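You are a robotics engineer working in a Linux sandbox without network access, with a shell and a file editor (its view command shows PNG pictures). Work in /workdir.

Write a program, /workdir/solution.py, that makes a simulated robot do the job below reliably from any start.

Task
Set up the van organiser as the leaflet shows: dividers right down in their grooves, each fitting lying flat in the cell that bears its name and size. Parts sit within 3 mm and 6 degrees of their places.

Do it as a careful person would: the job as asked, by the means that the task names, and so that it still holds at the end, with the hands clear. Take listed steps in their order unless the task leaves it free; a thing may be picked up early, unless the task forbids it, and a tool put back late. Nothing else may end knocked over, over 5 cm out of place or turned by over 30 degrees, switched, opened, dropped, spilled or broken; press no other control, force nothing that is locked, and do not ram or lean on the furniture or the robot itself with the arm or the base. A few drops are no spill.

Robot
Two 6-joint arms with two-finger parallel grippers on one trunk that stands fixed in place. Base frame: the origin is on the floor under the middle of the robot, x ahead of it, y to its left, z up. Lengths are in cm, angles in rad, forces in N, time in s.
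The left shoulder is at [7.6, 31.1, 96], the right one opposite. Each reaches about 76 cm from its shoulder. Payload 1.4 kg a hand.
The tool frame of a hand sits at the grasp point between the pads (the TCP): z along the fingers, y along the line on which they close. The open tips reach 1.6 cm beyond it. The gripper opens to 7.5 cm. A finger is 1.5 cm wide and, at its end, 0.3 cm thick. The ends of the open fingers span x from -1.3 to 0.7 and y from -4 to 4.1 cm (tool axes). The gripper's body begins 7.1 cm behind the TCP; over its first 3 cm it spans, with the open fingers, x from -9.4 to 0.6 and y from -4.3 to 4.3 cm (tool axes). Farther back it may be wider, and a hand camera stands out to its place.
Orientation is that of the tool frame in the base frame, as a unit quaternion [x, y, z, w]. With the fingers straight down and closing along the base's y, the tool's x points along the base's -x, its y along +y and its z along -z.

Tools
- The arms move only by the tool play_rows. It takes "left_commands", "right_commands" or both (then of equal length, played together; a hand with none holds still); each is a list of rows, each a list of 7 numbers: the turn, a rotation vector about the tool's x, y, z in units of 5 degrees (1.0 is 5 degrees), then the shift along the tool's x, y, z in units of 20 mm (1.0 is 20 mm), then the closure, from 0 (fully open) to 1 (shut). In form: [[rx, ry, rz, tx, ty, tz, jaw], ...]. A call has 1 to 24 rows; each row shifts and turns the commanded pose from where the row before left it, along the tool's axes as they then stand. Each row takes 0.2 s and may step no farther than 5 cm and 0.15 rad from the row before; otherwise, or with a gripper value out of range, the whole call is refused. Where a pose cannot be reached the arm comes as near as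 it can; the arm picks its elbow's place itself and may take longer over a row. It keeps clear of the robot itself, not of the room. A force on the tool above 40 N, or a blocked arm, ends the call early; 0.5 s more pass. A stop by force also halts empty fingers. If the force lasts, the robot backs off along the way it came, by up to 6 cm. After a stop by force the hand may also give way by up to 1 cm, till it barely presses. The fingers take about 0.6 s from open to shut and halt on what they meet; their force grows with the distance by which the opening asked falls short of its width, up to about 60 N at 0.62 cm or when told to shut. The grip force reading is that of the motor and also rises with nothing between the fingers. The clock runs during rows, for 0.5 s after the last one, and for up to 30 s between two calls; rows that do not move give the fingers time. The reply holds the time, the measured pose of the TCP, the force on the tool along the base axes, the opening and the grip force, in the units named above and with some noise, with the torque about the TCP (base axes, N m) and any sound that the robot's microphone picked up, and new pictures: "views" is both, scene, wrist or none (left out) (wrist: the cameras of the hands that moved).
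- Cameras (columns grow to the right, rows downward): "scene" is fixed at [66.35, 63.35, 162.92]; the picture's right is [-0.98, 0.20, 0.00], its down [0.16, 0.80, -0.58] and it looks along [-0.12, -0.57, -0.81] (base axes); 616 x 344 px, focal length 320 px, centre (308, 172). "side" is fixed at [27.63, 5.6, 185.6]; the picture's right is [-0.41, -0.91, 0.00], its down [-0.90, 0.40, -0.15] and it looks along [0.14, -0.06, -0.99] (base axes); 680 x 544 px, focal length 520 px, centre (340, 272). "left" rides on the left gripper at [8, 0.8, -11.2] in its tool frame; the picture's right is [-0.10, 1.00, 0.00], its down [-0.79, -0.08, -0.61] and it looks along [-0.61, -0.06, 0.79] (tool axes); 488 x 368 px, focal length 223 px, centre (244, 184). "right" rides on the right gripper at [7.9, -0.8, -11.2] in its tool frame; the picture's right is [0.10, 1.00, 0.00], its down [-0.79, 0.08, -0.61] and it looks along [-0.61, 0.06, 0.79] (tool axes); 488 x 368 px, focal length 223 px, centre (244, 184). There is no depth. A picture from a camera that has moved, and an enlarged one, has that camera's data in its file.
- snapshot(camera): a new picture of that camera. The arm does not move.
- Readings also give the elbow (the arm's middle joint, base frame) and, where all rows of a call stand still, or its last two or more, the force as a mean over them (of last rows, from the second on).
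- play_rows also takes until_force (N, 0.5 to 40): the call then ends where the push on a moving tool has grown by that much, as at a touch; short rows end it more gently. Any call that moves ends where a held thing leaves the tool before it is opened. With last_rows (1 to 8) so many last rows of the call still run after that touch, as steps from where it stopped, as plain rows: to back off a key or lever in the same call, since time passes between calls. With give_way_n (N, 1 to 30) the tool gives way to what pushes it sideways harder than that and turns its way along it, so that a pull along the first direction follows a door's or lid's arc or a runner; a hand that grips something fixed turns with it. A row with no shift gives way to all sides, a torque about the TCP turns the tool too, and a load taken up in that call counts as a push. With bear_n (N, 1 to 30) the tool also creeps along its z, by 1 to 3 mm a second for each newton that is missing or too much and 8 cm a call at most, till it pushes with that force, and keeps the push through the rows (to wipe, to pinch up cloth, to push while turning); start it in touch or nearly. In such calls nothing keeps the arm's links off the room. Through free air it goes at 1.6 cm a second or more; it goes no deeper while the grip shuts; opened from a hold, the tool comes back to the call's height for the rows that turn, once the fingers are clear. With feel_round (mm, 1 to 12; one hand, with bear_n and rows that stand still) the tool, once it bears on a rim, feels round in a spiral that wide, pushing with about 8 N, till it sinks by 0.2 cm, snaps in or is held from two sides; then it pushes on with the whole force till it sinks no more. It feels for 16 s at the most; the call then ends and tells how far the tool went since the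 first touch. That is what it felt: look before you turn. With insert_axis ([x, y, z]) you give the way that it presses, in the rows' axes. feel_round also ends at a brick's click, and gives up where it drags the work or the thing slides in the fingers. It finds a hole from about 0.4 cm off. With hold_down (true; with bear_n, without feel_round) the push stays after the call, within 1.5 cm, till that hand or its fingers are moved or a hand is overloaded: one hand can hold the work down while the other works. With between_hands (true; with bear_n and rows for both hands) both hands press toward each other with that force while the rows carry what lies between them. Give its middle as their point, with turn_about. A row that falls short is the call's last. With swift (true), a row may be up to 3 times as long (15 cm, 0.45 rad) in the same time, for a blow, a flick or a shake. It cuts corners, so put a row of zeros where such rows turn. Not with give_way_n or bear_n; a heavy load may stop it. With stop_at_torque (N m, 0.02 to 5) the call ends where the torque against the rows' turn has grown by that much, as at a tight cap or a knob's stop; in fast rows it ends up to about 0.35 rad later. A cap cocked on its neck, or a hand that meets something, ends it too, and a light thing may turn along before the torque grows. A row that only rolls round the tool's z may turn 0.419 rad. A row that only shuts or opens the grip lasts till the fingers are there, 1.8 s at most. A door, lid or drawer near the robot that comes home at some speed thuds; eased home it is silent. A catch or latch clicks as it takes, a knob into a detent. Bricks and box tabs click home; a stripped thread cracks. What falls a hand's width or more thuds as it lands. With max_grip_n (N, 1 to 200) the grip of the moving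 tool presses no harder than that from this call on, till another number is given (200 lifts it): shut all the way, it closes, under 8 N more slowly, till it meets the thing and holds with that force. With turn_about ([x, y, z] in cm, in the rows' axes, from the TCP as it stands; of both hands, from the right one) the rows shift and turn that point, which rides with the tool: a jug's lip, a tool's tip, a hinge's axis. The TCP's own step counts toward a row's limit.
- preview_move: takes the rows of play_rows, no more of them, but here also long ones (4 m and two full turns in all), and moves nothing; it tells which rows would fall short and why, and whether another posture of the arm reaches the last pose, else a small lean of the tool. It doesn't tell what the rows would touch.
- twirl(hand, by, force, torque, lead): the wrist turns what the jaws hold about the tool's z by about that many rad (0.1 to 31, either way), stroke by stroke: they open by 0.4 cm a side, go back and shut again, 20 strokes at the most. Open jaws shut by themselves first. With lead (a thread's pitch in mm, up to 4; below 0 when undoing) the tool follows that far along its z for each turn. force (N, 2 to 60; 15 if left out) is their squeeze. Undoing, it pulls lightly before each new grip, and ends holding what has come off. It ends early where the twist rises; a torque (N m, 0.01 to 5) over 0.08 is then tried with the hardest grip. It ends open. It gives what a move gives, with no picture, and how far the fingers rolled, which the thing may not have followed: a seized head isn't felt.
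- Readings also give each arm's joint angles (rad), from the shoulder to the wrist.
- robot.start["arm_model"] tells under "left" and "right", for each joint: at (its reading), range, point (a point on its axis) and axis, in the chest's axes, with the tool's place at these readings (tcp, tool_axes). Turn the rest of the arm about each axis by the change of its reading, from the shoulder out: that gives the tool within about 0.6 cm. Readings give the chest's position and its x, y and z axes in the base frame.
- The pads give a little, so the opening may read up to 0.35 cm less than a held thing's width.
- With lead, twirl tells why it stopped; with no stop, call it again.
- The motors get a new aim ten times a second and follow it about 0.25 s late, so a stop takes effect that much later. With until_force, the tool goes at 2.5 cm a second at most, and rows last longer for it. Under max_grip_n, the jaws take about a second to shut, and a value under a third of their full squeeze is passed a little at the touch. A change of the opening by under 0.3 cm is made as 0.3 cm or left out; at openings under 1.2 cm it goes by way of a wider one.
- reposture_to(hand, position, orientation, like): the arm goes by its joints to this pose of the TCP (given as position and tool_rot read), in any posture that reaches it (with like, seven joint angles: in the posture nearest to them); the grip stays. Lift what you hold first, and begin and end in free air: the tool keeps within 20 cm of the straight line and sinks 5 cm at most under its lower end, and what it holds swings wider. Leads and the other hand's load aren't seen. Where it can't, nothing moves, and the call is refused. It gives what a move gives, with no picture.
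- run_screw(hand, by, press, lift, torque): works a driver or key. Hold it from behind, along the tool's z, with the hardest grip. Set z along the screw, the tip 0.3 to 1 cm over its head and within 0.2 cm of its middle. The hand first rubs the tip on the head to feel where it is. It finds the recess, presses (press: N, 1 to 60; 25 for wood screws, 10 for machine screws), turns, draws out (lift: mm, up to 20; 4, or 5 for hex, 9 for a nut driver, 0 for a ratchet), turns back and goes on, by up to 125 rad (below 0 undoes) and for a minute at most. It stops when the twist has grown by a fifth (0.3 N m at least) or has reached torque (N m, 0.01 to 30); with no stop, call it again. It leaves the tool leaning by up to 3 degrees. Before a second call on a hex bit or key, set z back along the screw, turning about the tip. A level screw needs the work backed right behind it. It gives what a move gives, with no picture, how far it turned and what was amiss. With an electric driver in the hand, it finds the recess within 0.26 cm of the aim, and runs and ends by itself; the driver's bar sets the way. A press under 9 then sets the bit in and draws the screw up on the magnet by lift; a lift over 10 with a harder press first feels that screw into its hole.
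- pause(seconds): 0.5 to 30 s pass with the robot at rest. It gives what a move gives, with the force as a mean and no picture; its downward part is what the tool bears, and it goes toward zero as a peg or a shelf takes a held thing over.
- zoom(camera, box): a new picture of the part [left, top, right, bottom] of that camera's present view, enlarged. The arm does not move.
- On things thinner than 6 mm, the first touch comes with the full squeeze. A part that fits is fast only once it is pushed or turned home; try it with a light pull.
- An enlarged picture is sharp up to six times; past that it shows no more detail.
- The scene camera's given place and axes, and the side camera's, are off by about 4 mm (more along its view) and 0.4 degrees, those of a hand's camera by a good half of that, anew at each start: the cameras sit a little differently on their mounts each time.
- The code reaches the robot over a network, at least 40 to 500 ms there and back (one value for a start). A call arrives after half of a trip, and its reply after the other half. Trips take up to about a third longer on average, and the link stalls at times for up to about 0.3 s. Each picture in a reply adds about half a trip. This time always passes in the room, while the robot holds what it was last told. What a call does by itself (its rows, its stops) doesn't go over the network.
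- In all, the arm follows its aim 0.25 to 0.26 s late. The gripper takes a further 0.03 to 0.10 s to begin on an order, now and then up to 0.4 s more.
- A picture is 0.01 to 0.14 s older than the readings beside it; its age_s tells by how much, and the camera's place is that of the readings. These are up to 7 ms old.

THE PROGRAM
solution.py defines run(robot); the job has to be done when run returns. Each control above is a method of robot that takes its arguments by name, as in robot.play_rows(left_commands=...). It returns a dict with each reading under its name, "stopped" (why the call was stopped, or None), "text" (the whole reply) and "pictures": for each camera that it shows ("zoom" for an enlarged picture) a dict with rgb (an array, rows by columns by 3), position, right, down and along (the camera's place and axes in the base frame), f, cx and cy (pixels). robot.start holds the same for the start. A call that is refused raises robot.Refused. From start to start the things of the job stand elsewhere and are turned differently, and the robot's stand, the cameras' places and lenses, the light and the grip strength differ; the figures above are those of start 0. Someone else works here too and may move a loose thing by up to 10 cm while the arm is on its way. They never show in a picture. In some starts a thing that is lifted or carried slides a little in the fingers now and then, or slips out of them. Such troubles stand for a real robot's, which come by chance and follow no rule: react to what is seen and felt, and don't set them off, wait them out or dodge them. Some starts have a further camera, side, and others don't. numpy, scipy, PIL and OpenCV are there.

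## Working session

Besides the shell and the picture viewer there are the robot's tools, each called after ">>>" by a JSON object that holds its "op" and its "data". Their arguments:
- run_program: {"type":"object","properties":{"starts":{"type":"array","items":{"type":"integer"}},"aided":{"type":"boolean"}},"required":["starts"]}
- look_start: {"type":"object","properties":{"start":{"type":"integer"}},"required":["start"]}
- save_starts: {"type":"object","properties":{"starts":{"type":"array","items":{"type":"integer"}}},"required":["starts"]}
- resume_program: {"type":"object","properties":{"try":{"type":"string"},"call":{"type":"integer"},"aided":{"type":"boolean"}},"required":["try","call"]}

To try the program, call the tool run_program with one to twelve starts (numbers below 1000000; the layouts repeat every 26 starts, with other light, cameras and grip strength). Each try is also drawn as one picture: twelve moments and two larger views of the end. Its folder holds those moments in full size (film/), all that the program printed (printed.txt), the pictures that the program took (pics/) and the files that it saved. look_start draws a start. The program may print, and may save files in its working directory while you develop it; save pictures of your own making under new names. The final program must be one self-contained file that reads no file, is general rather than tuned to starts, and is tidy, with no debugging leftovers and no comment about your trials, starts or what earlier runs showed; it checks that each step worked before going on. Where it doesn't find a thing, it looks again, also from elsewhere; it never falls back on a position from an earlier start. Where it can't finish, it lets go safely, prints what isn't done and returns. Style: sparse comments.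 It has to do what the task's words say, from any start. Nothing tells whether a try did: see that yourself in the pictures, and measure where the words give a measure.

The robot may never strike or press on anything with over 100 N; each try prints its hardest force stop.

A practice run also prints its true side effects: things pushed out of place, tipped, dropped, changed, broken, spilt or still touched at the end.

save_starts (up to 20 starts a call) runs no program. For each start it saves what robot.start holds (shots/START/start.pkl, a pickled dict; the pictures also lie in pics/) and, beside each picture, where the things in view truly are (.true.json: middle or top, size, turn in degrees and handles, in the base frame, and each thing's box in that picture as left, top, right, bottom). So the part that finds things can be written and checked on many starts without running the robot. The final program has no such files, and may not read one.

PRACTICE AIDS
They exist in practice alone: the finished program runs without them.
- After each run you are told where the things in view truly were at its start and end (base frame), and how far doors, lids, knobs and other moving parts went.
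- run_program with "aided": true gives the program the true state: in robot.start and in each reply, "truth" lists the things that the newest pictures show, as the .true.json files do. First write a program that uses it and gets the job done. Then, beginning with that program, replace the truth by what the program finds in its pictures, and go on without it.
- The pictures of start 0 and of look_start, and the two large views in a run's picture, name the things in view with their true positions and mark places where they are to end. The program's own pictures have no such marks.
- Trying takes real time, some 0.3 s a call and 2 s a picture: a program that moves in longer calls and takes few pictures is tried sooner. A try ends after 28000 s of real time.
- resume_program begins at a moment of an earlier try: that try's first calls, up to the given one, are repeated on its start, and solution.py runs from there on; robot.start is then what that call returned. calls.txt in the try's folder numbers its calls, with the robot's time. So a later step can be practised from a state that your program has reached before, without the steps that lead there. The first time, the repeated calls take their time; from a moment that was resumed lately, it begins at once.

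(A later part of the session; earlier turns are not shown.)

```bash
cd /workdir; wc -l src/*.py dev/*.py; cat src/a_base.py src/b_things.py src/c_arm.py
```

```text
   144 src/a_base.py
   304 src/b_things.py
   245 src/c_arm.py
   283 src/d_view.py
    17 src/dbgtool.py
   336 src/e_find.py
   155 src/f_plan.py
   265 src/g_look.py
   357 src/h_job.py
    17 dev/aik.py
    25 dev/ba.py
    11 dev/build.py
    29 dev/cal1.py
    14 dev/cal2.py
    24 dev/cal3.py
    12 dev/common.py
    14 dev/data.py
     8 dev/ed.py
    12 dev/ex.py
    32 dev/h1.py
    18 dev/inject_off.py
    50 dev/kin.py
    10 dev/mont.py
     5 dev/ns.py
    29 dev/p1.py
    13 dev/p2.py
    15 dev/p3.py
    14 dev/prof.py
     9 dev/q1.py
    25 dev/q2.py
    14 dev/q3.py
    14 dev/q4.py
    24 dev/r1.py
    10 dev/r2.py
     8 dev/r3.py
    24 dev/r4.py
    31 dev/rig.py
    18 dev/s1.py
    28 dev/t1.py
    17 dev/t10.py
    36 dev/t11.py
    31 dev/t2.py
    11 dev/t3.py
    30 dev/t4.py
    10 dev/t5.py
    17 dev/t6.py
    14 dev/t7.py
    24 dev/t8.py
    14 dev/t9.py
    98 dev/trayfit0.py
    16 dev/vis0.py
    64 dev/wrap.py
  3045 total
"""Sets up the van organiser: six dividers, then the large and the small fittings.

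All places are in the tray's frame: origin under its middle, x to the far row, y to the left, cm.
"""
import collections
import contextlib
import functools
import itertools

import cv2
import numpy as np
from scipy.ndimage import gaussian_filter, gaussian_filter1d
from scipy.optimize import linear_sum_assignment
from scipy.spatial.transform import Rotation

rad = np.radians
norm = np.linalg.norm
EX, EY, EZ = np.eye(3)
DOWN = np.diag([-1.0, 1.0, -1.0])


class Trouble(Exception):
    """A step did not work."""


class Hopeless(Exception):
    """There is no point in trying further."""


# ---------------------------------------------------------------- geometry

def rot(v):
    v = np.array(v, float)
    return Rotation.from_rotvec(v.reshape(-1, 3)).as_matrix().reshape(v.shape[:-1] + (3, 3))


def rotvec(R):
    return Rotation.from_matrix(np.array(R).reshape(-1, 3, 3)).as_rotvec().reshape(R.shape[:-2] + (3,))


def frame(R=np.eye(3), p=(0, 0, 0)):
    R, p = np.asarray(R, float), np.asarray(p, float)
    T = np.zeros(np.broadcast_shapes(R.shape[:-2], p.shape[:-1]) + (4, 4))
    T[..., :3, :3], T[..., :3, 3], T[..., 3, 3] = R, p, 1
    return T


def flat(x, y, z, yaw=0.0):
    return frame(rot(EZ * yaw), (x, y, z))


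def inv(T):
    R = np.swapaxes(T[..., :3, :3], -1, -2)
    return frame(R, -(R @ T[..., :3, 3:])[..., 0])


def twist(v):
    return frame(rot(v[..., 3:]), v[..., :3])


def untwist(T):
    return np.concatenate([T[..., :3, 3], rotvec(T[..., :3, :3])], -1)


def moved(T, shift):
    return frame(T[..., :3, :3], T[..., :3, 3] + shift)


def apply(T, points):
    return points @ np.swapaxes(T[..., :3, :3], -1, -2) + T[..., None, :3, 3]


def unit(v):
    return v / np.maximum(norm(v, axis=-1, keepdims=True), 1e-9)


def dot(a, b):
    return (a * b).sum(-1)


def between(A, B, t):
    """Poses on the straight way from A to B."""
    t = np.asarray(t, float)[..., None]
    turn = rotvec(A[:3, :3].T @ B[:3, :3])
    return frame(A[:3, :3] @ rot(t * turn), A[:3, 3] + t * (B[:3, 3] - A[:3, 3]))


def gap(A, B):
    """Distance and angle between poses."""
    d = untwist(inv(A) @ B)
    return norm(d[..., :3], axis=-1), norm(d[..., 3:], axis=-1)


def box_distance(points, box):
    d = np.maximum(box[0] - points, points - box[1])
    return norm(np.maximum(d, 0), axis=-1) + np.minimum(d.max(-1), 0)


# ---------------------------------------------------------------- the arm's links

UPPER, FORE, BEND, WRIST = 26.4, np.hypot(6, 24.5), np.arctan2(6, 24.5), 7.4
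LIMITS = np.array([[-2.58, 3.01], [-1.53, 2.05], [0.42, 3.05], [-1.535, 1.535], [0.04, 3.1], [-2.059, 2.059]])


def radial(angle):
    c, s = np.cos(angle), np.sin(angle)
    return np.stack([c, s, 0 * c], -1), np.stack([-s, c, 0 * c], -1)


def forward(q, side):
    """Tool pose in the base frame; side is 1 for the left arm and -1 for the right."""
    out, across = radial(-side * q[..., 0])
    _, q2, q3, q4, q5, q6 = np.moveaxis(q, -1, 0)[..., None]

    def link(angle):
        return out * np.sin(angle) + EZ * np.cos(angle)

    pitch = q2 + q3 + q4
    wrist = [6, 30 * side, 96] + 2 * out + UPPER * link(q2) + FORE * link(q2 + q3 - BEND) + WRIST * link(pitch)
    z = link(pitch) * np.sin(q5) - side * np.cos(q5) * across
    x = link(pitch + np.pi / 2)
    x = x * np.cos(q6) - side * np.cross(z, x) * np.sin(q6)
    return frame(np.stack([x, np.cross(z, x), z], -1), wrist + 16.63 * z + 4.4 * x)


def inverse(T, side):
    x, z = T[..., :3, 0], T[..., :3, 2]
    wrist = T[..., :3, 3] - 16.63 * z - 4.4 * x - [6, 30 * side, 96]
    yaw = np.arctan2(wrist[..., 1], wrist[..., 0])
    out, across = radial(yaw)
    pitch = np.arctan2(dot(z, out), z[..., 2]) % (2 * np.pi)
    r = dot(wrist, out) - 2 - WRIST * np.sin(pitch)
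    h = wrist[..., 2] - WRIST * np.cos(pitch)
    elbow = np.arccos(np.clip((r * r + h * h - UPPER ** 2 - FORE ** 2) / (2 * UPPER * FORE), -1, 1))
    q2 = np.arctan2(r, h) - np.arctan2(FORE * np.sin(elbow), UPPER + FORE * np.cos(elbow))
    x0 = out * np.cos(pitch)[..., None] - EZ * np.sin(pitch)[..., None]
    q5 = np.arccos(np.clip(-side * dot(z, across), -1, 1))
    q6 = -side * np.arctan2(dot(np.cross(x0, x), z), dot(x0, x))
    return np.stack([-side * yaw, q2, elbow + BEND, pitch - q2 - elbow - BEND, q5, q6], -1)


def joint_room(q):
    return np.minimum(q - LIMITS[:, 0], LIMITS[:, 1] - q).min(-1)

from a_base import *  #DEV

# ---------------------------------------------------------------- the things and the hand

HALF_X, HALF_Y, RIM, FLOOR, ROW = 10.24, 18.28, 3.98, 0.4, 5.05
WALLS = np.array([[[-10.25, -18.3, 0], [-9.95, 18.3, 4]], [[9.95, -18.3, 0], [10.25, 18.3, 4]],
                  [[-0.15, -18.3, 0], [0.15, 18.3, 4]],
                  [[-10.25, 18, 0], [10.25, 18.3, 4]], [[-10.25, -18.3, 0], [10.25, -18, 4]]])
RIBS = np.array([[[x, y - 0.4, 0], [x + 0.45, y + 0.4, 3.9]] for x in (-9.95, -0.6, 0.15, 9.5) for y in range(-12, 13, 3)])
BOARD = np.array([[-17, -42.5, -9], [15, 42.5, 0]])
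TABLE = np.array([[-21.3, -56, -9], [60, 90, -1.2]])
BENCH = np.array([[-21.3, -56], [45, 50]])
NEIGHBOURS = np.array([[5.5, 47.5, -2], [60, 90, 5]])
CHOCKS = np.array([[[x - 0.2, y, -1], [x + 0.2, y + 3, 0.5]] for x, y in ((6.5, 35), (8.5, 35), (-10.6, -38), (-12.9, -38))])
TRUNK = np.array([[-40, -45, 0], [15, 45, 98]])  # in the base frame
RACK_X, RACK_Y = -8.5, 23 + 3.4 * np.arange(6)
RAILS = np.array([[[RACK_X - 3, y + d - 0.25, -1], [RACK_X + 3, y + d + 0.25, 1.2]] for y in RACK_Y for d in (-0.4, 0.4)])
WORK_AREA = np.array([55, 0, 73.2])  # the middle of the bench's top, in the base frame

# Cells of the far row as y and half width of the printed outline; the near row is its mirror image.
CELLS = {'cross': (12, 5.26), 'tee': (1.5, 3.775), 'elbow': (-7.5, 3.775), 'coupling': (-15, 2.312)}
GROOVES, SPARE_GROOVES = {1: (-12, -3, 6), -1: (-6, 3, 12)}, (9, 6, 0, -3, -9)

# A finger in the tool's frame, level by level: z, least x, most x, thickness.
FINGER = np.array([[1.6, -0.6, 0.65, 0.3], [0.75, -1.3, 0.7, 0.4], [-0.3, -2.1, 0.75, 0.55], [-1.5, -3.3, 0.8, 0.85],
                   [-2.9, -4.6, 0.85, 1.4], [-4.2, -6.3, 0.9, 2.05], [-5.3, -9.6, 0.95, 2.5], [-6.8, -9.6, 1.0, 2.5]])
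HAND_BOXES = [(-2.1, 0.75, 0.55, -0.3, 1.6), (-4.6, 0.85, 1.4, -2.9, -0.3), (-9.6, 1.0, 2.5, -7, -2.9)]
BODY_BOXES = [[[-9.8, -4.8, -25], [1, 4.8, -6.6]], [[1, -2.2, -13.4], [9.6, 2.2, -10]]]
PLAY = 0.8  # the least by which the fingers open wider than a part


def finger_corners(width, side):
    return np.array([[[x, side * (width / 2 + y), z] for x in (x0, x1) for y in (0, thick)]
                     for z, x0, x1, thick in FINGER])


def shut_hand():
    """Balls that fill the hand, as x, y, z, radius and the side of the finger that they belong to."""
    balls = [(8.1, 0, -11.5, 1.4, 0), (5.5, 0, -12, 1.0, 0), (3.7, 0, -12, 1.0, 0), (1.5, 0, -12, 1.4, 0)]
    balls += [(-4.4, 0, z, r, 0) for z, r in ((-10.5, 3.4), (-13.5, 3.6), (-17, 4.2), (-21, 4.5))]
    balls += [(x, y, -7.7, 1.3, 0) for x in np.linspace(-8.5, -0.3, 5) for y in np.linspace(-3.5, 3.5, 4)]
    for z in (1.45, 0.95, 0.4, -0.2, -0.8, -1.5, -2.2, -2.9, -3.7, -4.6, -5.6):
        x0, x1, thick = (np.interp(-z, -FINGER[:, 0], FINGER[:, k]) for k in (1, 2, 3))
        for x in np.linspace(x0 + thick / 2, x1 - thick / 2, int((x1 - x0) / (0.3 + 0.6 * thick)) + 1):
            balls += [(x, side * thick / 2, z, thick / 2, side) for side in (1, -1)]
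    return np.array(balls)


SHUT_HAND = shut_hand()


def hand_balls(width, side=0):
    balls = SHUT_HAND[:, :4] + np.multiply.outer(np.minimum(width, 7.5) / 2, np.outer(SHUT_HAND[:, 4], (0, 1, 0, 0)))
    balls[..., 0, 1] = 0.8 * side
    return balls


class Solid:
    """A box, or a cylinder along its x."""

    def __init__(self, pose, half, cylinder=False):
        self.pose, self.half, self.cylinder = pose, np.array(half, float), cylinder
        self.bounds = pose[:3, 3] + np.outer((-1, 1), np.abs(pose[:3, :3]) @ self.half)

    @staticmethod
    def upright(box):
        box = np.array(box, float)
        return Solid(frame(p=box.mean(0)), (box[1] - box[0]) / 2)

    def placed(self, T):
        return Solid(T @ self.pose, self.half, self.cylinder)

    def distance(self, points):
        d = np.abs((points - self.pose[:3, 3]) @ self.pose[:3, :3])
        d = np.c_[d[:, 0], np.hypot(d[:, 1], d[:, 2])] - self.half[:2] if self.cylinder else d - self.half
        return norm(np.maximum(d, 0), axis=1) + np.minimum(d.max(1), 0)

    def outline(self):
        """Points whose hull is the solid."""
        if self.cylinder:
            a = np.arange(16) * np.pi / 8
            points = np.c_[np.repeat([-1, 1], 16), np.tile(np.cos(a), 2), np.tile(np.sin(a), 2)]
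        else:
            points = np.array(list(itertools.product((-1, 1), repeat=3)))
        return apply(self.pose, points * self.half)


TRAY = [Solid.upright(box) for box in (*WALLS, *RIBS, [[-10, -18, 0], [10, 18, FLOOR]])]


def clearance(solids, poses, balls, enough=2.0):
    """The least distance between the solids and the balls, for each pose of the balls."""
    points = apply(poses, balls[..., :3])
    shape = points.shape[:2]
    points, radius = points.reshape(-1, 3), np.broadcast_to(balls[..., 3], shape).ravel()
    least = np.full(len(points), enough)
    low, high = (points - (radius + enough)[:, None]).T.copy(), (points + (radius + enough)[:, None]).T.copy()
    span = low.min(1, initial=np.inf), high.max(1, initial=-np.inf)
    for solid in solids:
        (x0, y0, _), (x1, y1, top) = solid.bounds
        if (solid.bounds[1] > span[0]).all() and (solid.bounds[0] < span[1]).all():
            near = np.nonzero((low[2] < top) & (low[0] < x1) & (high[0] > x0) & (low[1] < y1) & (high[1] > y0))[0]
            least[near] = np.minimum(least[near], solid.distance(points[near]) - radius[near])
    return least.reshape(shape).min(1)


def ray_meets(solids, points, way, steps):
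    probes = (points[:, None] + steps[:, None] * way[:, None]).reshape(-1, 3)
    return np.min([s.distance(probes) for s in solids], 0).reshape(len(points), len(steps)).min(1) < -0.02


class Grasps:
    """Poses of the tool on a part, the way out of each, the width held and a cost."""

    def __init__(self, pose, away, width, cost):
        self.pose, self.away, self.width, self.cost = pose, away, width, cost

    def __getitem__(self, i):
        return Grasps(*[values[i] for values in vars(self).values()])

    def __add__(self, other):
        return Grasps(*map(np.concatenate, zip(vars(self).values(), vars(other).values())))


def tool_turn(yaw, pitch, roll=0.0):
    return rot(np.multiply.outer(roll, EX)) @ rot(np.multiply.outer(yaw, EZ)) @ rot(np.multiply.outer(pitch, -EY)) @ DOWN


def grid(*axes):
    return np.array(list(itertools.product(*axes)), float).T


class Fitting:
    """A press fitting. Its origin is where its arms meet; they lie in its xy plane."""

    ARMS = {'cross': (0, 90, 180, 270), 'tee': (0, 90, 270), 'elbow': (0, 270), 'coupling': (0, 180)}
    PROOF = 0.5  # the least share of agreement with a picture that counts as having found it
    RING = {'cross': 2.285, 'tee': 2.085, 'elbow': 2.04, 'coupling': 1.135}  # how far out a sleeve's dark line lies

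    def __init__(self, kind, size):
        self.kind, self.size, self.name = kind, size, f'{kind} {size}'
        self.radius, self.waist, length = (1.298, 1.13, 1.667) if size == 22 else (0.965, 0.85, 1.512)
        self.ring = self.RING[kind]
        self.sleeve = self.ring - 0.66, self.ring + length
        self.reach = self.sleeve[1] + 0.15
        self.arms = rot(np.outer(rad(self.ARMS[kind]), EZ))
        tips = self.arms[:, :, 0] * self.reach
        self.middle = (np.maximum(tips.max(0), self.radius) + np.minimum(tips.min(0), -self.radius)) / 2
        self.balls = np.array([[*(s * arm[:, 0]), self.radius + 0.1] for arm in self.arms
                               for s in np.linspace(0.3, self.reach - 0.6, 4)])
        self.points = np.array([arm @ (s, y * self.waist, z * self.waist) for arm in self.arms
                                for s in np.linspace(0.6, self.reach - 0.2, 5) for y, z in ((1, 0), (0, 1), (-1, 0), (0, -1))])
        self.turns = frame(self.arms if kind == 'cross' else self.arms[:1])
        if kind == 'coupling':
            self.turns = frame(np.array([arm @ rot(EX * a) for arm in self.arms for a in rad((0, -14, 14, -28, 28))]))
        row = 1 if size == 22 else -1
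        self.target = moved(flat(row * ROW, row * CELLS[kind][0], FLOOR + self.radius), -self.middle)
        self.pose, self.last, self.eyes, self.failed, self.hemmed_in = None, None, [], [], False
        self.grasps = self.sample_grasps(np.random.default_rng(0))

    def solids(self, pose):
        solids = []
        for arm in self.arms:
            start = 0.3 if self.kind == 'elbow' else 0
            for a, b, r in ((self.sleeve[0] - 0.12, self.sleeve[1], self.radius), (start, self.reach, self.waist)):
                solids.append(Solid(pose @ frame(arm, arm[:, 0] * (a + b) / 2), ((b - a) / 2, r, r), True))
        if self.kind == 'elbow':
            solids.append(Solid(pose @ flat(0.25, -0.25, 0, rad(45)), (0.6, self.waist, self.waist), True))
        return solids

    def edges(self, pose, eye):
        """Visible edge points, with direction, outward side and kind: 0 outline, 1 step, 2 dark line."""
        rows = []
        (inner, outer), r = self.sleeve, self.radius
        for arm in pose[:3, :3] @ self.arms:
            axis, origin = arm[:, 0], pose[:3, 3]
            across = (eye - origin) - dot(eye - origin, axis) * axis
            front, side = unit(across), unit(np.cross(axis, across))
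            limb = np.arccos(min(0.9, r / norm(across)))
            for s, a in itertools.product(np.linspace(inner + 0.25, outer - 0.15, 8), (limb, -limb)):
                n = front * np.cos(a) + side * np.sin(a)
                rows.append(np.r_[origin + s * axis + r * n, axis, n, 0])
< truncated lines 381-434 >
... 2 * np.exp(-np.maximum(room, 0) / 0.12)
        return Grasps(pose, away, width, cost)[room > 0.08]


class Divider:
    """A plate along its x, upright when its z is. Its two lower corners are bevelled."""

    HALF = np.array([4.85, 0.1, 1.8])
    PROOF = 0.6
    name, kind = 'divider', 'divider'
    middle = np.zeros(3)
    turns = frame(rot([[0, 0, 0], [0, 0, np.pi]]))
    balls = np.array([[x, 0, z, 0.5] for x in np.linspace(-4.5, 4.5, 9) for z in (-1.4, 0, 1.4)])
    points = grid(np.linspace(-4.65, 4.65, 10), [0], np.linspace(-1.6, 1.6, 4)).T

    def __init__(self, target):
        self.pose, self.last, self.eyes, self.failed, self.hemmed_in = None, None, [], [], False
        self.target = target
        self.grasps = self.by_faces(0, np.arange(-3, 3.1, 1), np.arange(-10, 51, 4))
        self.makeshift = self.by_edges()
        for side in range(4):
            self.makeshift += self.by_faces(side, (-3, -2, 2, 3) if side % 2 == 0 else (-0.8, 0, 0.8), np.arange(-50, 51, 10))

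    def by_faces(self, side, places, pitches):
        """Grasps over one edge; side 0 is the top."""
        flip, pitch, x = grid((0, np.pi), rad(pitches), places)
        R, turn = tool_turn(flip, pitch), frame(rot(EY * side * np.pi / 2))
        tip = np.c_[x, 0 * x, 0 * x + self.HALF[0 if side % 2 else 2] - 1.25]
        cost = (pitch - 0.15) ** 2 + 0.06 * x ** 2
        return Grasps(turn @ frame(R, tip - 1.6 * R[:, :, 2]), np.tile(turn[:3, 2], (len(x), 1)), 0 * x + 0.2, cost)

    def by_edges(self):
        """Grasps with the very tips on the two long edges, for a plate that lies on its face."""
        face, flip, pitch, x = grid((1, -1), (0, np.pi), rad(np.arange(-30, 46, 5)), np.arange(-3.5, 3.6, 0.5))
        R, turn = tool_turn(flip, pitch), frame(rot(np.outer(face, EX) * np.pi / 2))
        tip = np.c_[x, 0 * x, 0.05 + 0.62 * np.abs(np.sin(pitch))]
        cost = 1 + 8 * pitch ** 2 + 0.4 * (np.abs(x) - 1.8) ** 2
        return Grasps(turn @ frame(R, tip - 1.6 * R[:, :, 2]), turn[:, :3, 2], 0 * x + 2 * self.HALF[2], cost)

    def solids(self, pose):
        return [Solid(pose, self.HALF)]

    def edges(self, pose, eye):
        """Points of the outline (kind 0) and of the corners between lit faces (1), with direction and outward side."""
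        rows, local = [], apply(inv(pose), eye[None])[0]
        for k, a, b in itertools.product(range(3), (1, -1), (1, -1)):
            along, u, v = np.roll(np.eye(3), -k, 0) * [[1], [a], [b]]
            facing = [local @ n > abs(n) @ self.HALF for n in (u, v)]
            if any(facing) and (k == 1 or not all(facing)):
                for s in np.linspace(-1, 1, (14, 2, 5)[k]) * (0.88, 0.4, 0.72)[k]:
                    rows.append(np.r_[(s * along + u + v) * self.HALF, along, u + v * (not all(facing)), all(facing)])
        rows, R = np.array(rows), pose[:3, :3]
        return apply(pose, rows[:, :3]), rows[:, 3:6] @ R.T, rows[:, 6:9] @ R.T, rows[:, 9]

    @staticmethod
    def colour(view):
        return view.yellow

    @staticmethod
    def upright(pose):
        return pose @ frame(rot(EX * np.pi * (pose[2, 2] < -0.9)))


def groove(row, y):
    return flat(row * ROW, y, FLOOR + Divider.HALF[2])


SEATS = np.array([groove(row, y) @ turn for row in (1, -1) for y in range(-12, 13, 3) for turn in Divider.turns])

from b_things import *  #DEV

# ---------------------------------------------------------------- one arm

class Calibration:
    """Where the tool truly is for given joint readings, learnt from pictures of the tray."""

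    # Base in the tray's frame, camera mount, joint zeros, backlash, sag.
    SPREAD = np.r_[[1.5] * 3, rad([0.4, 0.4, 3]), [0.25] * 3, [rad(0.25)] * 3,
                   [rad(2.5)] * 6, [rad(0.06)] * 6, [rad(0.4)] * 3]
    USUAL = np.r_[np.zeros(18), rad([-0.15, -0.07, -0.01, -0.08, -0.17, -0.13, 0.1, 0.15, 0.4])]

    def __init__(self, side, base, mount):
        self.side, self.base0, self.mount0 = side, base, mount
        self.params = self.USUAL
        self.sights = []
        self.local = None

    @property
    def mount(self):
        return self.mount0 @ twist(self.params[6:12])

    @staticmethod
    def offsets(p, q, lean):
        a = np.sin(np.cumsum(q[..., 1:4], -1) - [0, BEND, 0]) * [0.7, 0.6, 0.3]
        load = np.cumsum(a[..., ::-1], -1)[..., ::-1] - [1.0, 0.7, 0.1]
        return p[..., 12:18] + p[..., 18:24] * lean + (p[..., 24:27] * load) @ np.eye(6)[1:4]

    def offset(self, q, lean):
        d = self.offsets(self.params, q, lean)
        if self.local:
            d = d + self.local[1] * np.exp(-dot(q - self.local[0], q - self.local[0]) / 0.2)[..., None]
        return d

    def tool(self, q, lean=0):
        return self.base0 @ twist(self.params[:6]) @ forward(q + self.offset(q, lean), self.side)

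    def joints(self, T, lean=0):
        q = inverse(inv(self.base0 @ twist(self.params[:6])) @ T, self.side)
        return q - self.offset(q - self.params[12:18], lean)

    def cameras(self, p, q, lean):
        tool = forward(q + self.offsets(p, q, lean), self.side)
        return self.base0 @ twist(p[..., :6]) @ tool @ self.mount0 @ twist(p[..., 6:12])

    def learn(self, q, lean, camera, covariance):
        self.sights.append((q, lean, camera, covariance))
        q, lean, camera, covariance = map(np.array, zip(*self.sights))
        steps = np.r_[np.zeros((1, len(self.SPREAD))), np.diag(self.SPREAD) * 1e-3]
        weight = np.ones(len(q))
        for _ in range(3):
            miss = untwist(inv(camera) @ self.cameras((self.params + steps)[:, None], q, lean))
            J = np.moveaxis(miss[1:] - miss[0], 0, -1) * 1e3
            play = J[..., 12:18] / self.SPREAD[12:18] * rad(0.12)
            trust = np.linalg.inv(covariance + play @ np.swapaxes(play, 1, 2))
            W = trust * weight[:, None, None]
            H = np.einsum('nia,nij,njb->ab', J, W, J, optimize=True) + np.eye(len(self.SPREAD))
            step = -np.linalg.solve(H, np.einsum('nia,nij,nj->a', J, W, miss[0]) + (self.params - self.USUAL) / self.SPREAD)
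            self.params = self.params + step * self.SPREAD
            rest = miss[0] + J @ step
            weight = 1 / (1 + np.einsum('ni,nij,nj->n', rest, trust, rest) / 30)
        pull = trust[-1] @ rest[-1]
        self.local = q[-1], -rad(0.12) * play[-1].T @ pull
        return pull


class Arm:
    """Moves in joint space and leads each joint by as much as its friction holds it back."""

    def __init__(self, robot, name, base):
        self.robot, self.name = robot, name
        self.side = 1 if name == 'left' else -1
        self.closure = 0.0
        self.load, self.grip, self.astray = None, None, False
        self.lag = rad([[-0.3, -2.1, -0.9, -1.3, -1.1, -0.9], [0.3, 1.4, 0.9, 1.15, 1.1, 0.9]])
        self.lean = np.zeros(6)
        self.q = None
        self.read(robot.start)
        self.aim = self.q
        mount = inv(forward(self.q, self.side)) @ camera_pose(robot.start['pictures'][name])
        self.model = Calibration(self.side, base, mount)

    def read(self, reply):
        R = Rotation.from_quat(reply[self.name + '_tool_rot']).as_matrix()
        q = inverse(frame(R, reply[self.name + '_position']), self.side)
        if self.q is not None:
            self.lean = np.clip(self.lean + (q - self.q) / rad(0.25), -1, 1)
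        self.q, self.width, self.reply = q, reply[self.name + '_gripper_width'], reply

    @property
    def tool(self):
        return self.model.tool(self.q, self.lean)

    @property
    def shoulder(self):
        return apply(self.model.base0, np.array([[6, 30 * self.side, 96]]))[0]

    @property
    def holding(self):
        return self.load is not None and self.width > 0.06

    def solids(self):
        """The hand and the forearm."""
        tool, half = self.tool, self.width / 2
        boxes = [[[x0, -half - y, z0], [x1, half + y, z1]] for x0, x1, y, z0, z1 in HAND_BOXES]
        wrist = apply(tool, np.array([[-4.4, 0, -16.6]]))[0]
        elbow = apply(self.model.base0, np.array([self.reply[self.name + '_elbow']]))[0]
        x = unit(elbow - wrist)
        y = unit(np.cross(EZ, x))
        forearm = Solid(frame(np.c_[x, y, np.cross(x, y)], (wrist + elbow) / 2), (norm(elbow - wrist) / 2, 6, 6), True)
        return [forearm] + [Solid.upright(box).placed(tool) for box in (*boxes, *BODY_BOXES)]

    def balls(self):
        """The hand and its load, in the tool's frame."""
        if not self.load:
            return hand_balls(max(self.width, 7.5 * (1 - self.closure)), self.side)
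        load = self.load.balls
        return np.r_[hand_balls(self.width, self.side), np.c_[apply(self.grip, load[:, :3]), load[:, 3]]]

    def joints(self, T):
        return self.model.joints(T, self.lean)

    def take(self, part, grip):
        self.load, self.grip = part, grip
        self.carry()

    def carry(self):
        if self.load:
            self.load.pose = self.tool @ self.grip

    def send(self, aims, rest=1, **options):
        """Plays rows through the given joint aims."""
        rows, marks, pose = [], [], forward(self.aim, self.side)
        for aim in np.clip(np.reshape(aims, (-1, 6)), LIMITS[:, 0] + 0.004, LIMITS[:, 1] - 0.004):
            far, turn = gap(pose, forward(aim, self.side))
            count = int(max(far / 4.2, turn / 0.13)) + 1
            marks += list(np.linspace(self.aim, aim, count + 1)[1:])
            for goal in forward(np.array(marks[-count:]), self.side):
                d = untwist(inv(pose) @ goal)
                rows.append([*map(float, np.r_[np.degrees(d[3:]) / 5, d[:3] / 2]), self.closure])
                pose = goal
            self.aim = aim
        rows += [[0.0] * 6 + [self.closure]] * rest
        marks += [self.aim] * rest
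        for i in range(0, len(rows), 24):
            reply = self.robot.play_rows(**{self.name + '_commands': rows[i:i + 24]}, **options)
            self.read(reply)
            self.carry()
            mark, short = marks[i:i + 24][-1], any('out of reach' in key for key in reply)
            if reply['stopped'] or short: dbg('STOP', self.name, reply['stopped'], repr(reply['text'][:900]), self.q, mark)  #DBG
            if reply['stopped'] or short:
                self.reset(self.q + self.lag.mean(0))
                if reply['stopped'] or (len(rows) > rest and np.abs(mark - self.q).max() > 0.1):
                    raise Trouble('the arm was stopped')
            if self.load and not self.holding:
                dbg('LOST', self.name, repr(reply['text'][:900]))  #DBG
                self.aim = mark
                raise Trouble(f'the {self.load.name} has slipped out')

    def reset(self, aim):
        """Rows count from the pose last commanded, so after a stop that pose is set anew."""
        pose = forward(aim, self.side)
        try:
            self.read(self.robot.reposture_to(hand=self.name, position=pose[:3, 3].tolist(), like=np.insert(aim, 2, 0).tolist(),
                                              orientation=Rotation.from_matrix(pose[:3, :3]).as_quat().tolist()))
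            self.astray = False
        except self.robot.Refused as refusal:
            dbg('REFUSED', refusal)  #DBG
            self.astray = True
        self.aim = aim

    def follow(self, path, free=True, **options):
        """Goes through the joint readings in path, one to a row."""
        path = np.vstack([self.q, path])
        middle, half = self.lag.mean(0), (self.lag[1] - self.lag[0]) / 2
        push = np.clip((self.aim - self.q - middle) / half, -1, 1)
        aims = []
        for a, b in zip(path, path[1:]):
            new = np.clip(push + (b - a) / rad(0.06), -1, 1)
            if not aims and np.abs(new - push).max() > 0.5:
                aims.append(a + middle + half * np.clip(new, np.minimum(push, -0.7), np.maximum(push, 0.7)))
            push = new
            aims.append(b + middle + half * push)
        self.send(aims, **options)
        if free:
            lag = self.aim - self.q
            for k, sign in enumerate((-1, 1)):
                went = (sign * (self.q - path[0]) > rad(0.4)) & (sign * push > 0.99)
                self.lag[k] += 0.4 * went * np.clip(lag - self.lag[k], -rad(1), rad(1))

    def line(self, goal, step=1.0, **options):
        start = self.tool
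        far, turn = gap(start, goal)
        count = int(max(far, turn * 20) / step) + 1
        self.follow(self.joints(between(start, goal, np.arange(1, count + 1) / count)), **options)

    def swing(self, q, **options):
        far, turn = gap(forward(self.q, self.side), forward(q, self.side))
        count = int(max(far / 2.6, turn / 0.09, np.abs(q - self.q).max() / 0.1)) + 3
        t = (1 - np.cos(np.pi * np.arange(1, count + 1) / count)) / 2
        self.follow(self.q + t[:, None] * (q - self.q), **options)
        if self.astray:
            self.reset(self.aim)

    def open_to(self, width, rest=2, **options):
        self.closure = float(np.clip(1 - width / 7.5, 0, 1))
        self.send([], rest, **options)

    def nudge(self, goal, point, slack):
        """One small correction of the tool's point towards goal, by as few joints as will do.

        slack is the error that does not matter: along x, y, z and about them. Returns the error that was left.
        """
        poses = self.model.tool(self.q + np.r_[np.zeros((1, 6)), np.eye(6) * 1e-4], self.lean)
        miss = np.c_[apply(goal, point[None]) - apply(poses, point[None])[:, 0],
                     rotvec(goal[:3, :3] @ np.swapaxes(poses[:, :3, :3], 1, 2))] / slack
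        if np.abs(miss[0]).max() < 1:
            return True
        if norm(miss[0, :3] * slack[:3]) > 1.2 or norm(miss[0, 3:] * slack[3:]) > 0.1:
            raise Trouble('the hand met something')
        J = (miss[0] - miss[1:]).T / 1e-4
        sets = np.array(list(itertools.product((0, 1), repeat=6))[1:])
        A = J * sets[:, None]
        At = np.swapaxes(A, 1, 2)
        dq = np.linalg.solve(At @ A + np.eye(6) * 100, (At @ miss[0])[..., None])[..., 0]
        scatter = ((J * rad(0.17)) ** 2).sum(0)
        cost = ((miss[0] - dq @ J.T) ** 2).sum(1) + sets @ (0.6 * scatter + 0.03)
        cost += 1e3 * (joint_room(self.q + dq) < 0.005)
        best = cost.argmin()
        dq, used = dq[best], sets[best] > 0
        band = self.lag.mean(0) + np.outer([-0.4, 0.4], self.lag[1] - self.lag[0])
        lag = np.where(used, dq + np.where(dq > 0, self.lag[1], self.lag[0]), np.clip(self.aim - self.q, *band))
        stuck = used & (np.sign(dq) * (self.aim - self.q - lag) > -rad(0.1))
        lag = np.where(stuck, self.aim - self.q + np.sign(dq) * rad(0.12), lag)
        self.send([self.q + lag], 0)
        return False

    def settle(self, goal, point=np.zeros(3), slack=(0.1, 0.1, 0.15, 0.03, 0.03, 0.02), tries=10):
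        return any(self.nudge(goal, point, np.array(slack)) for _ in range(tries))


def camera_pose(picture):
    U, _, V = np.linalg.svd(np.c_[picture['right'], picture['down'], picture['along']])
    return frame(U @ V, picture['position'])
```

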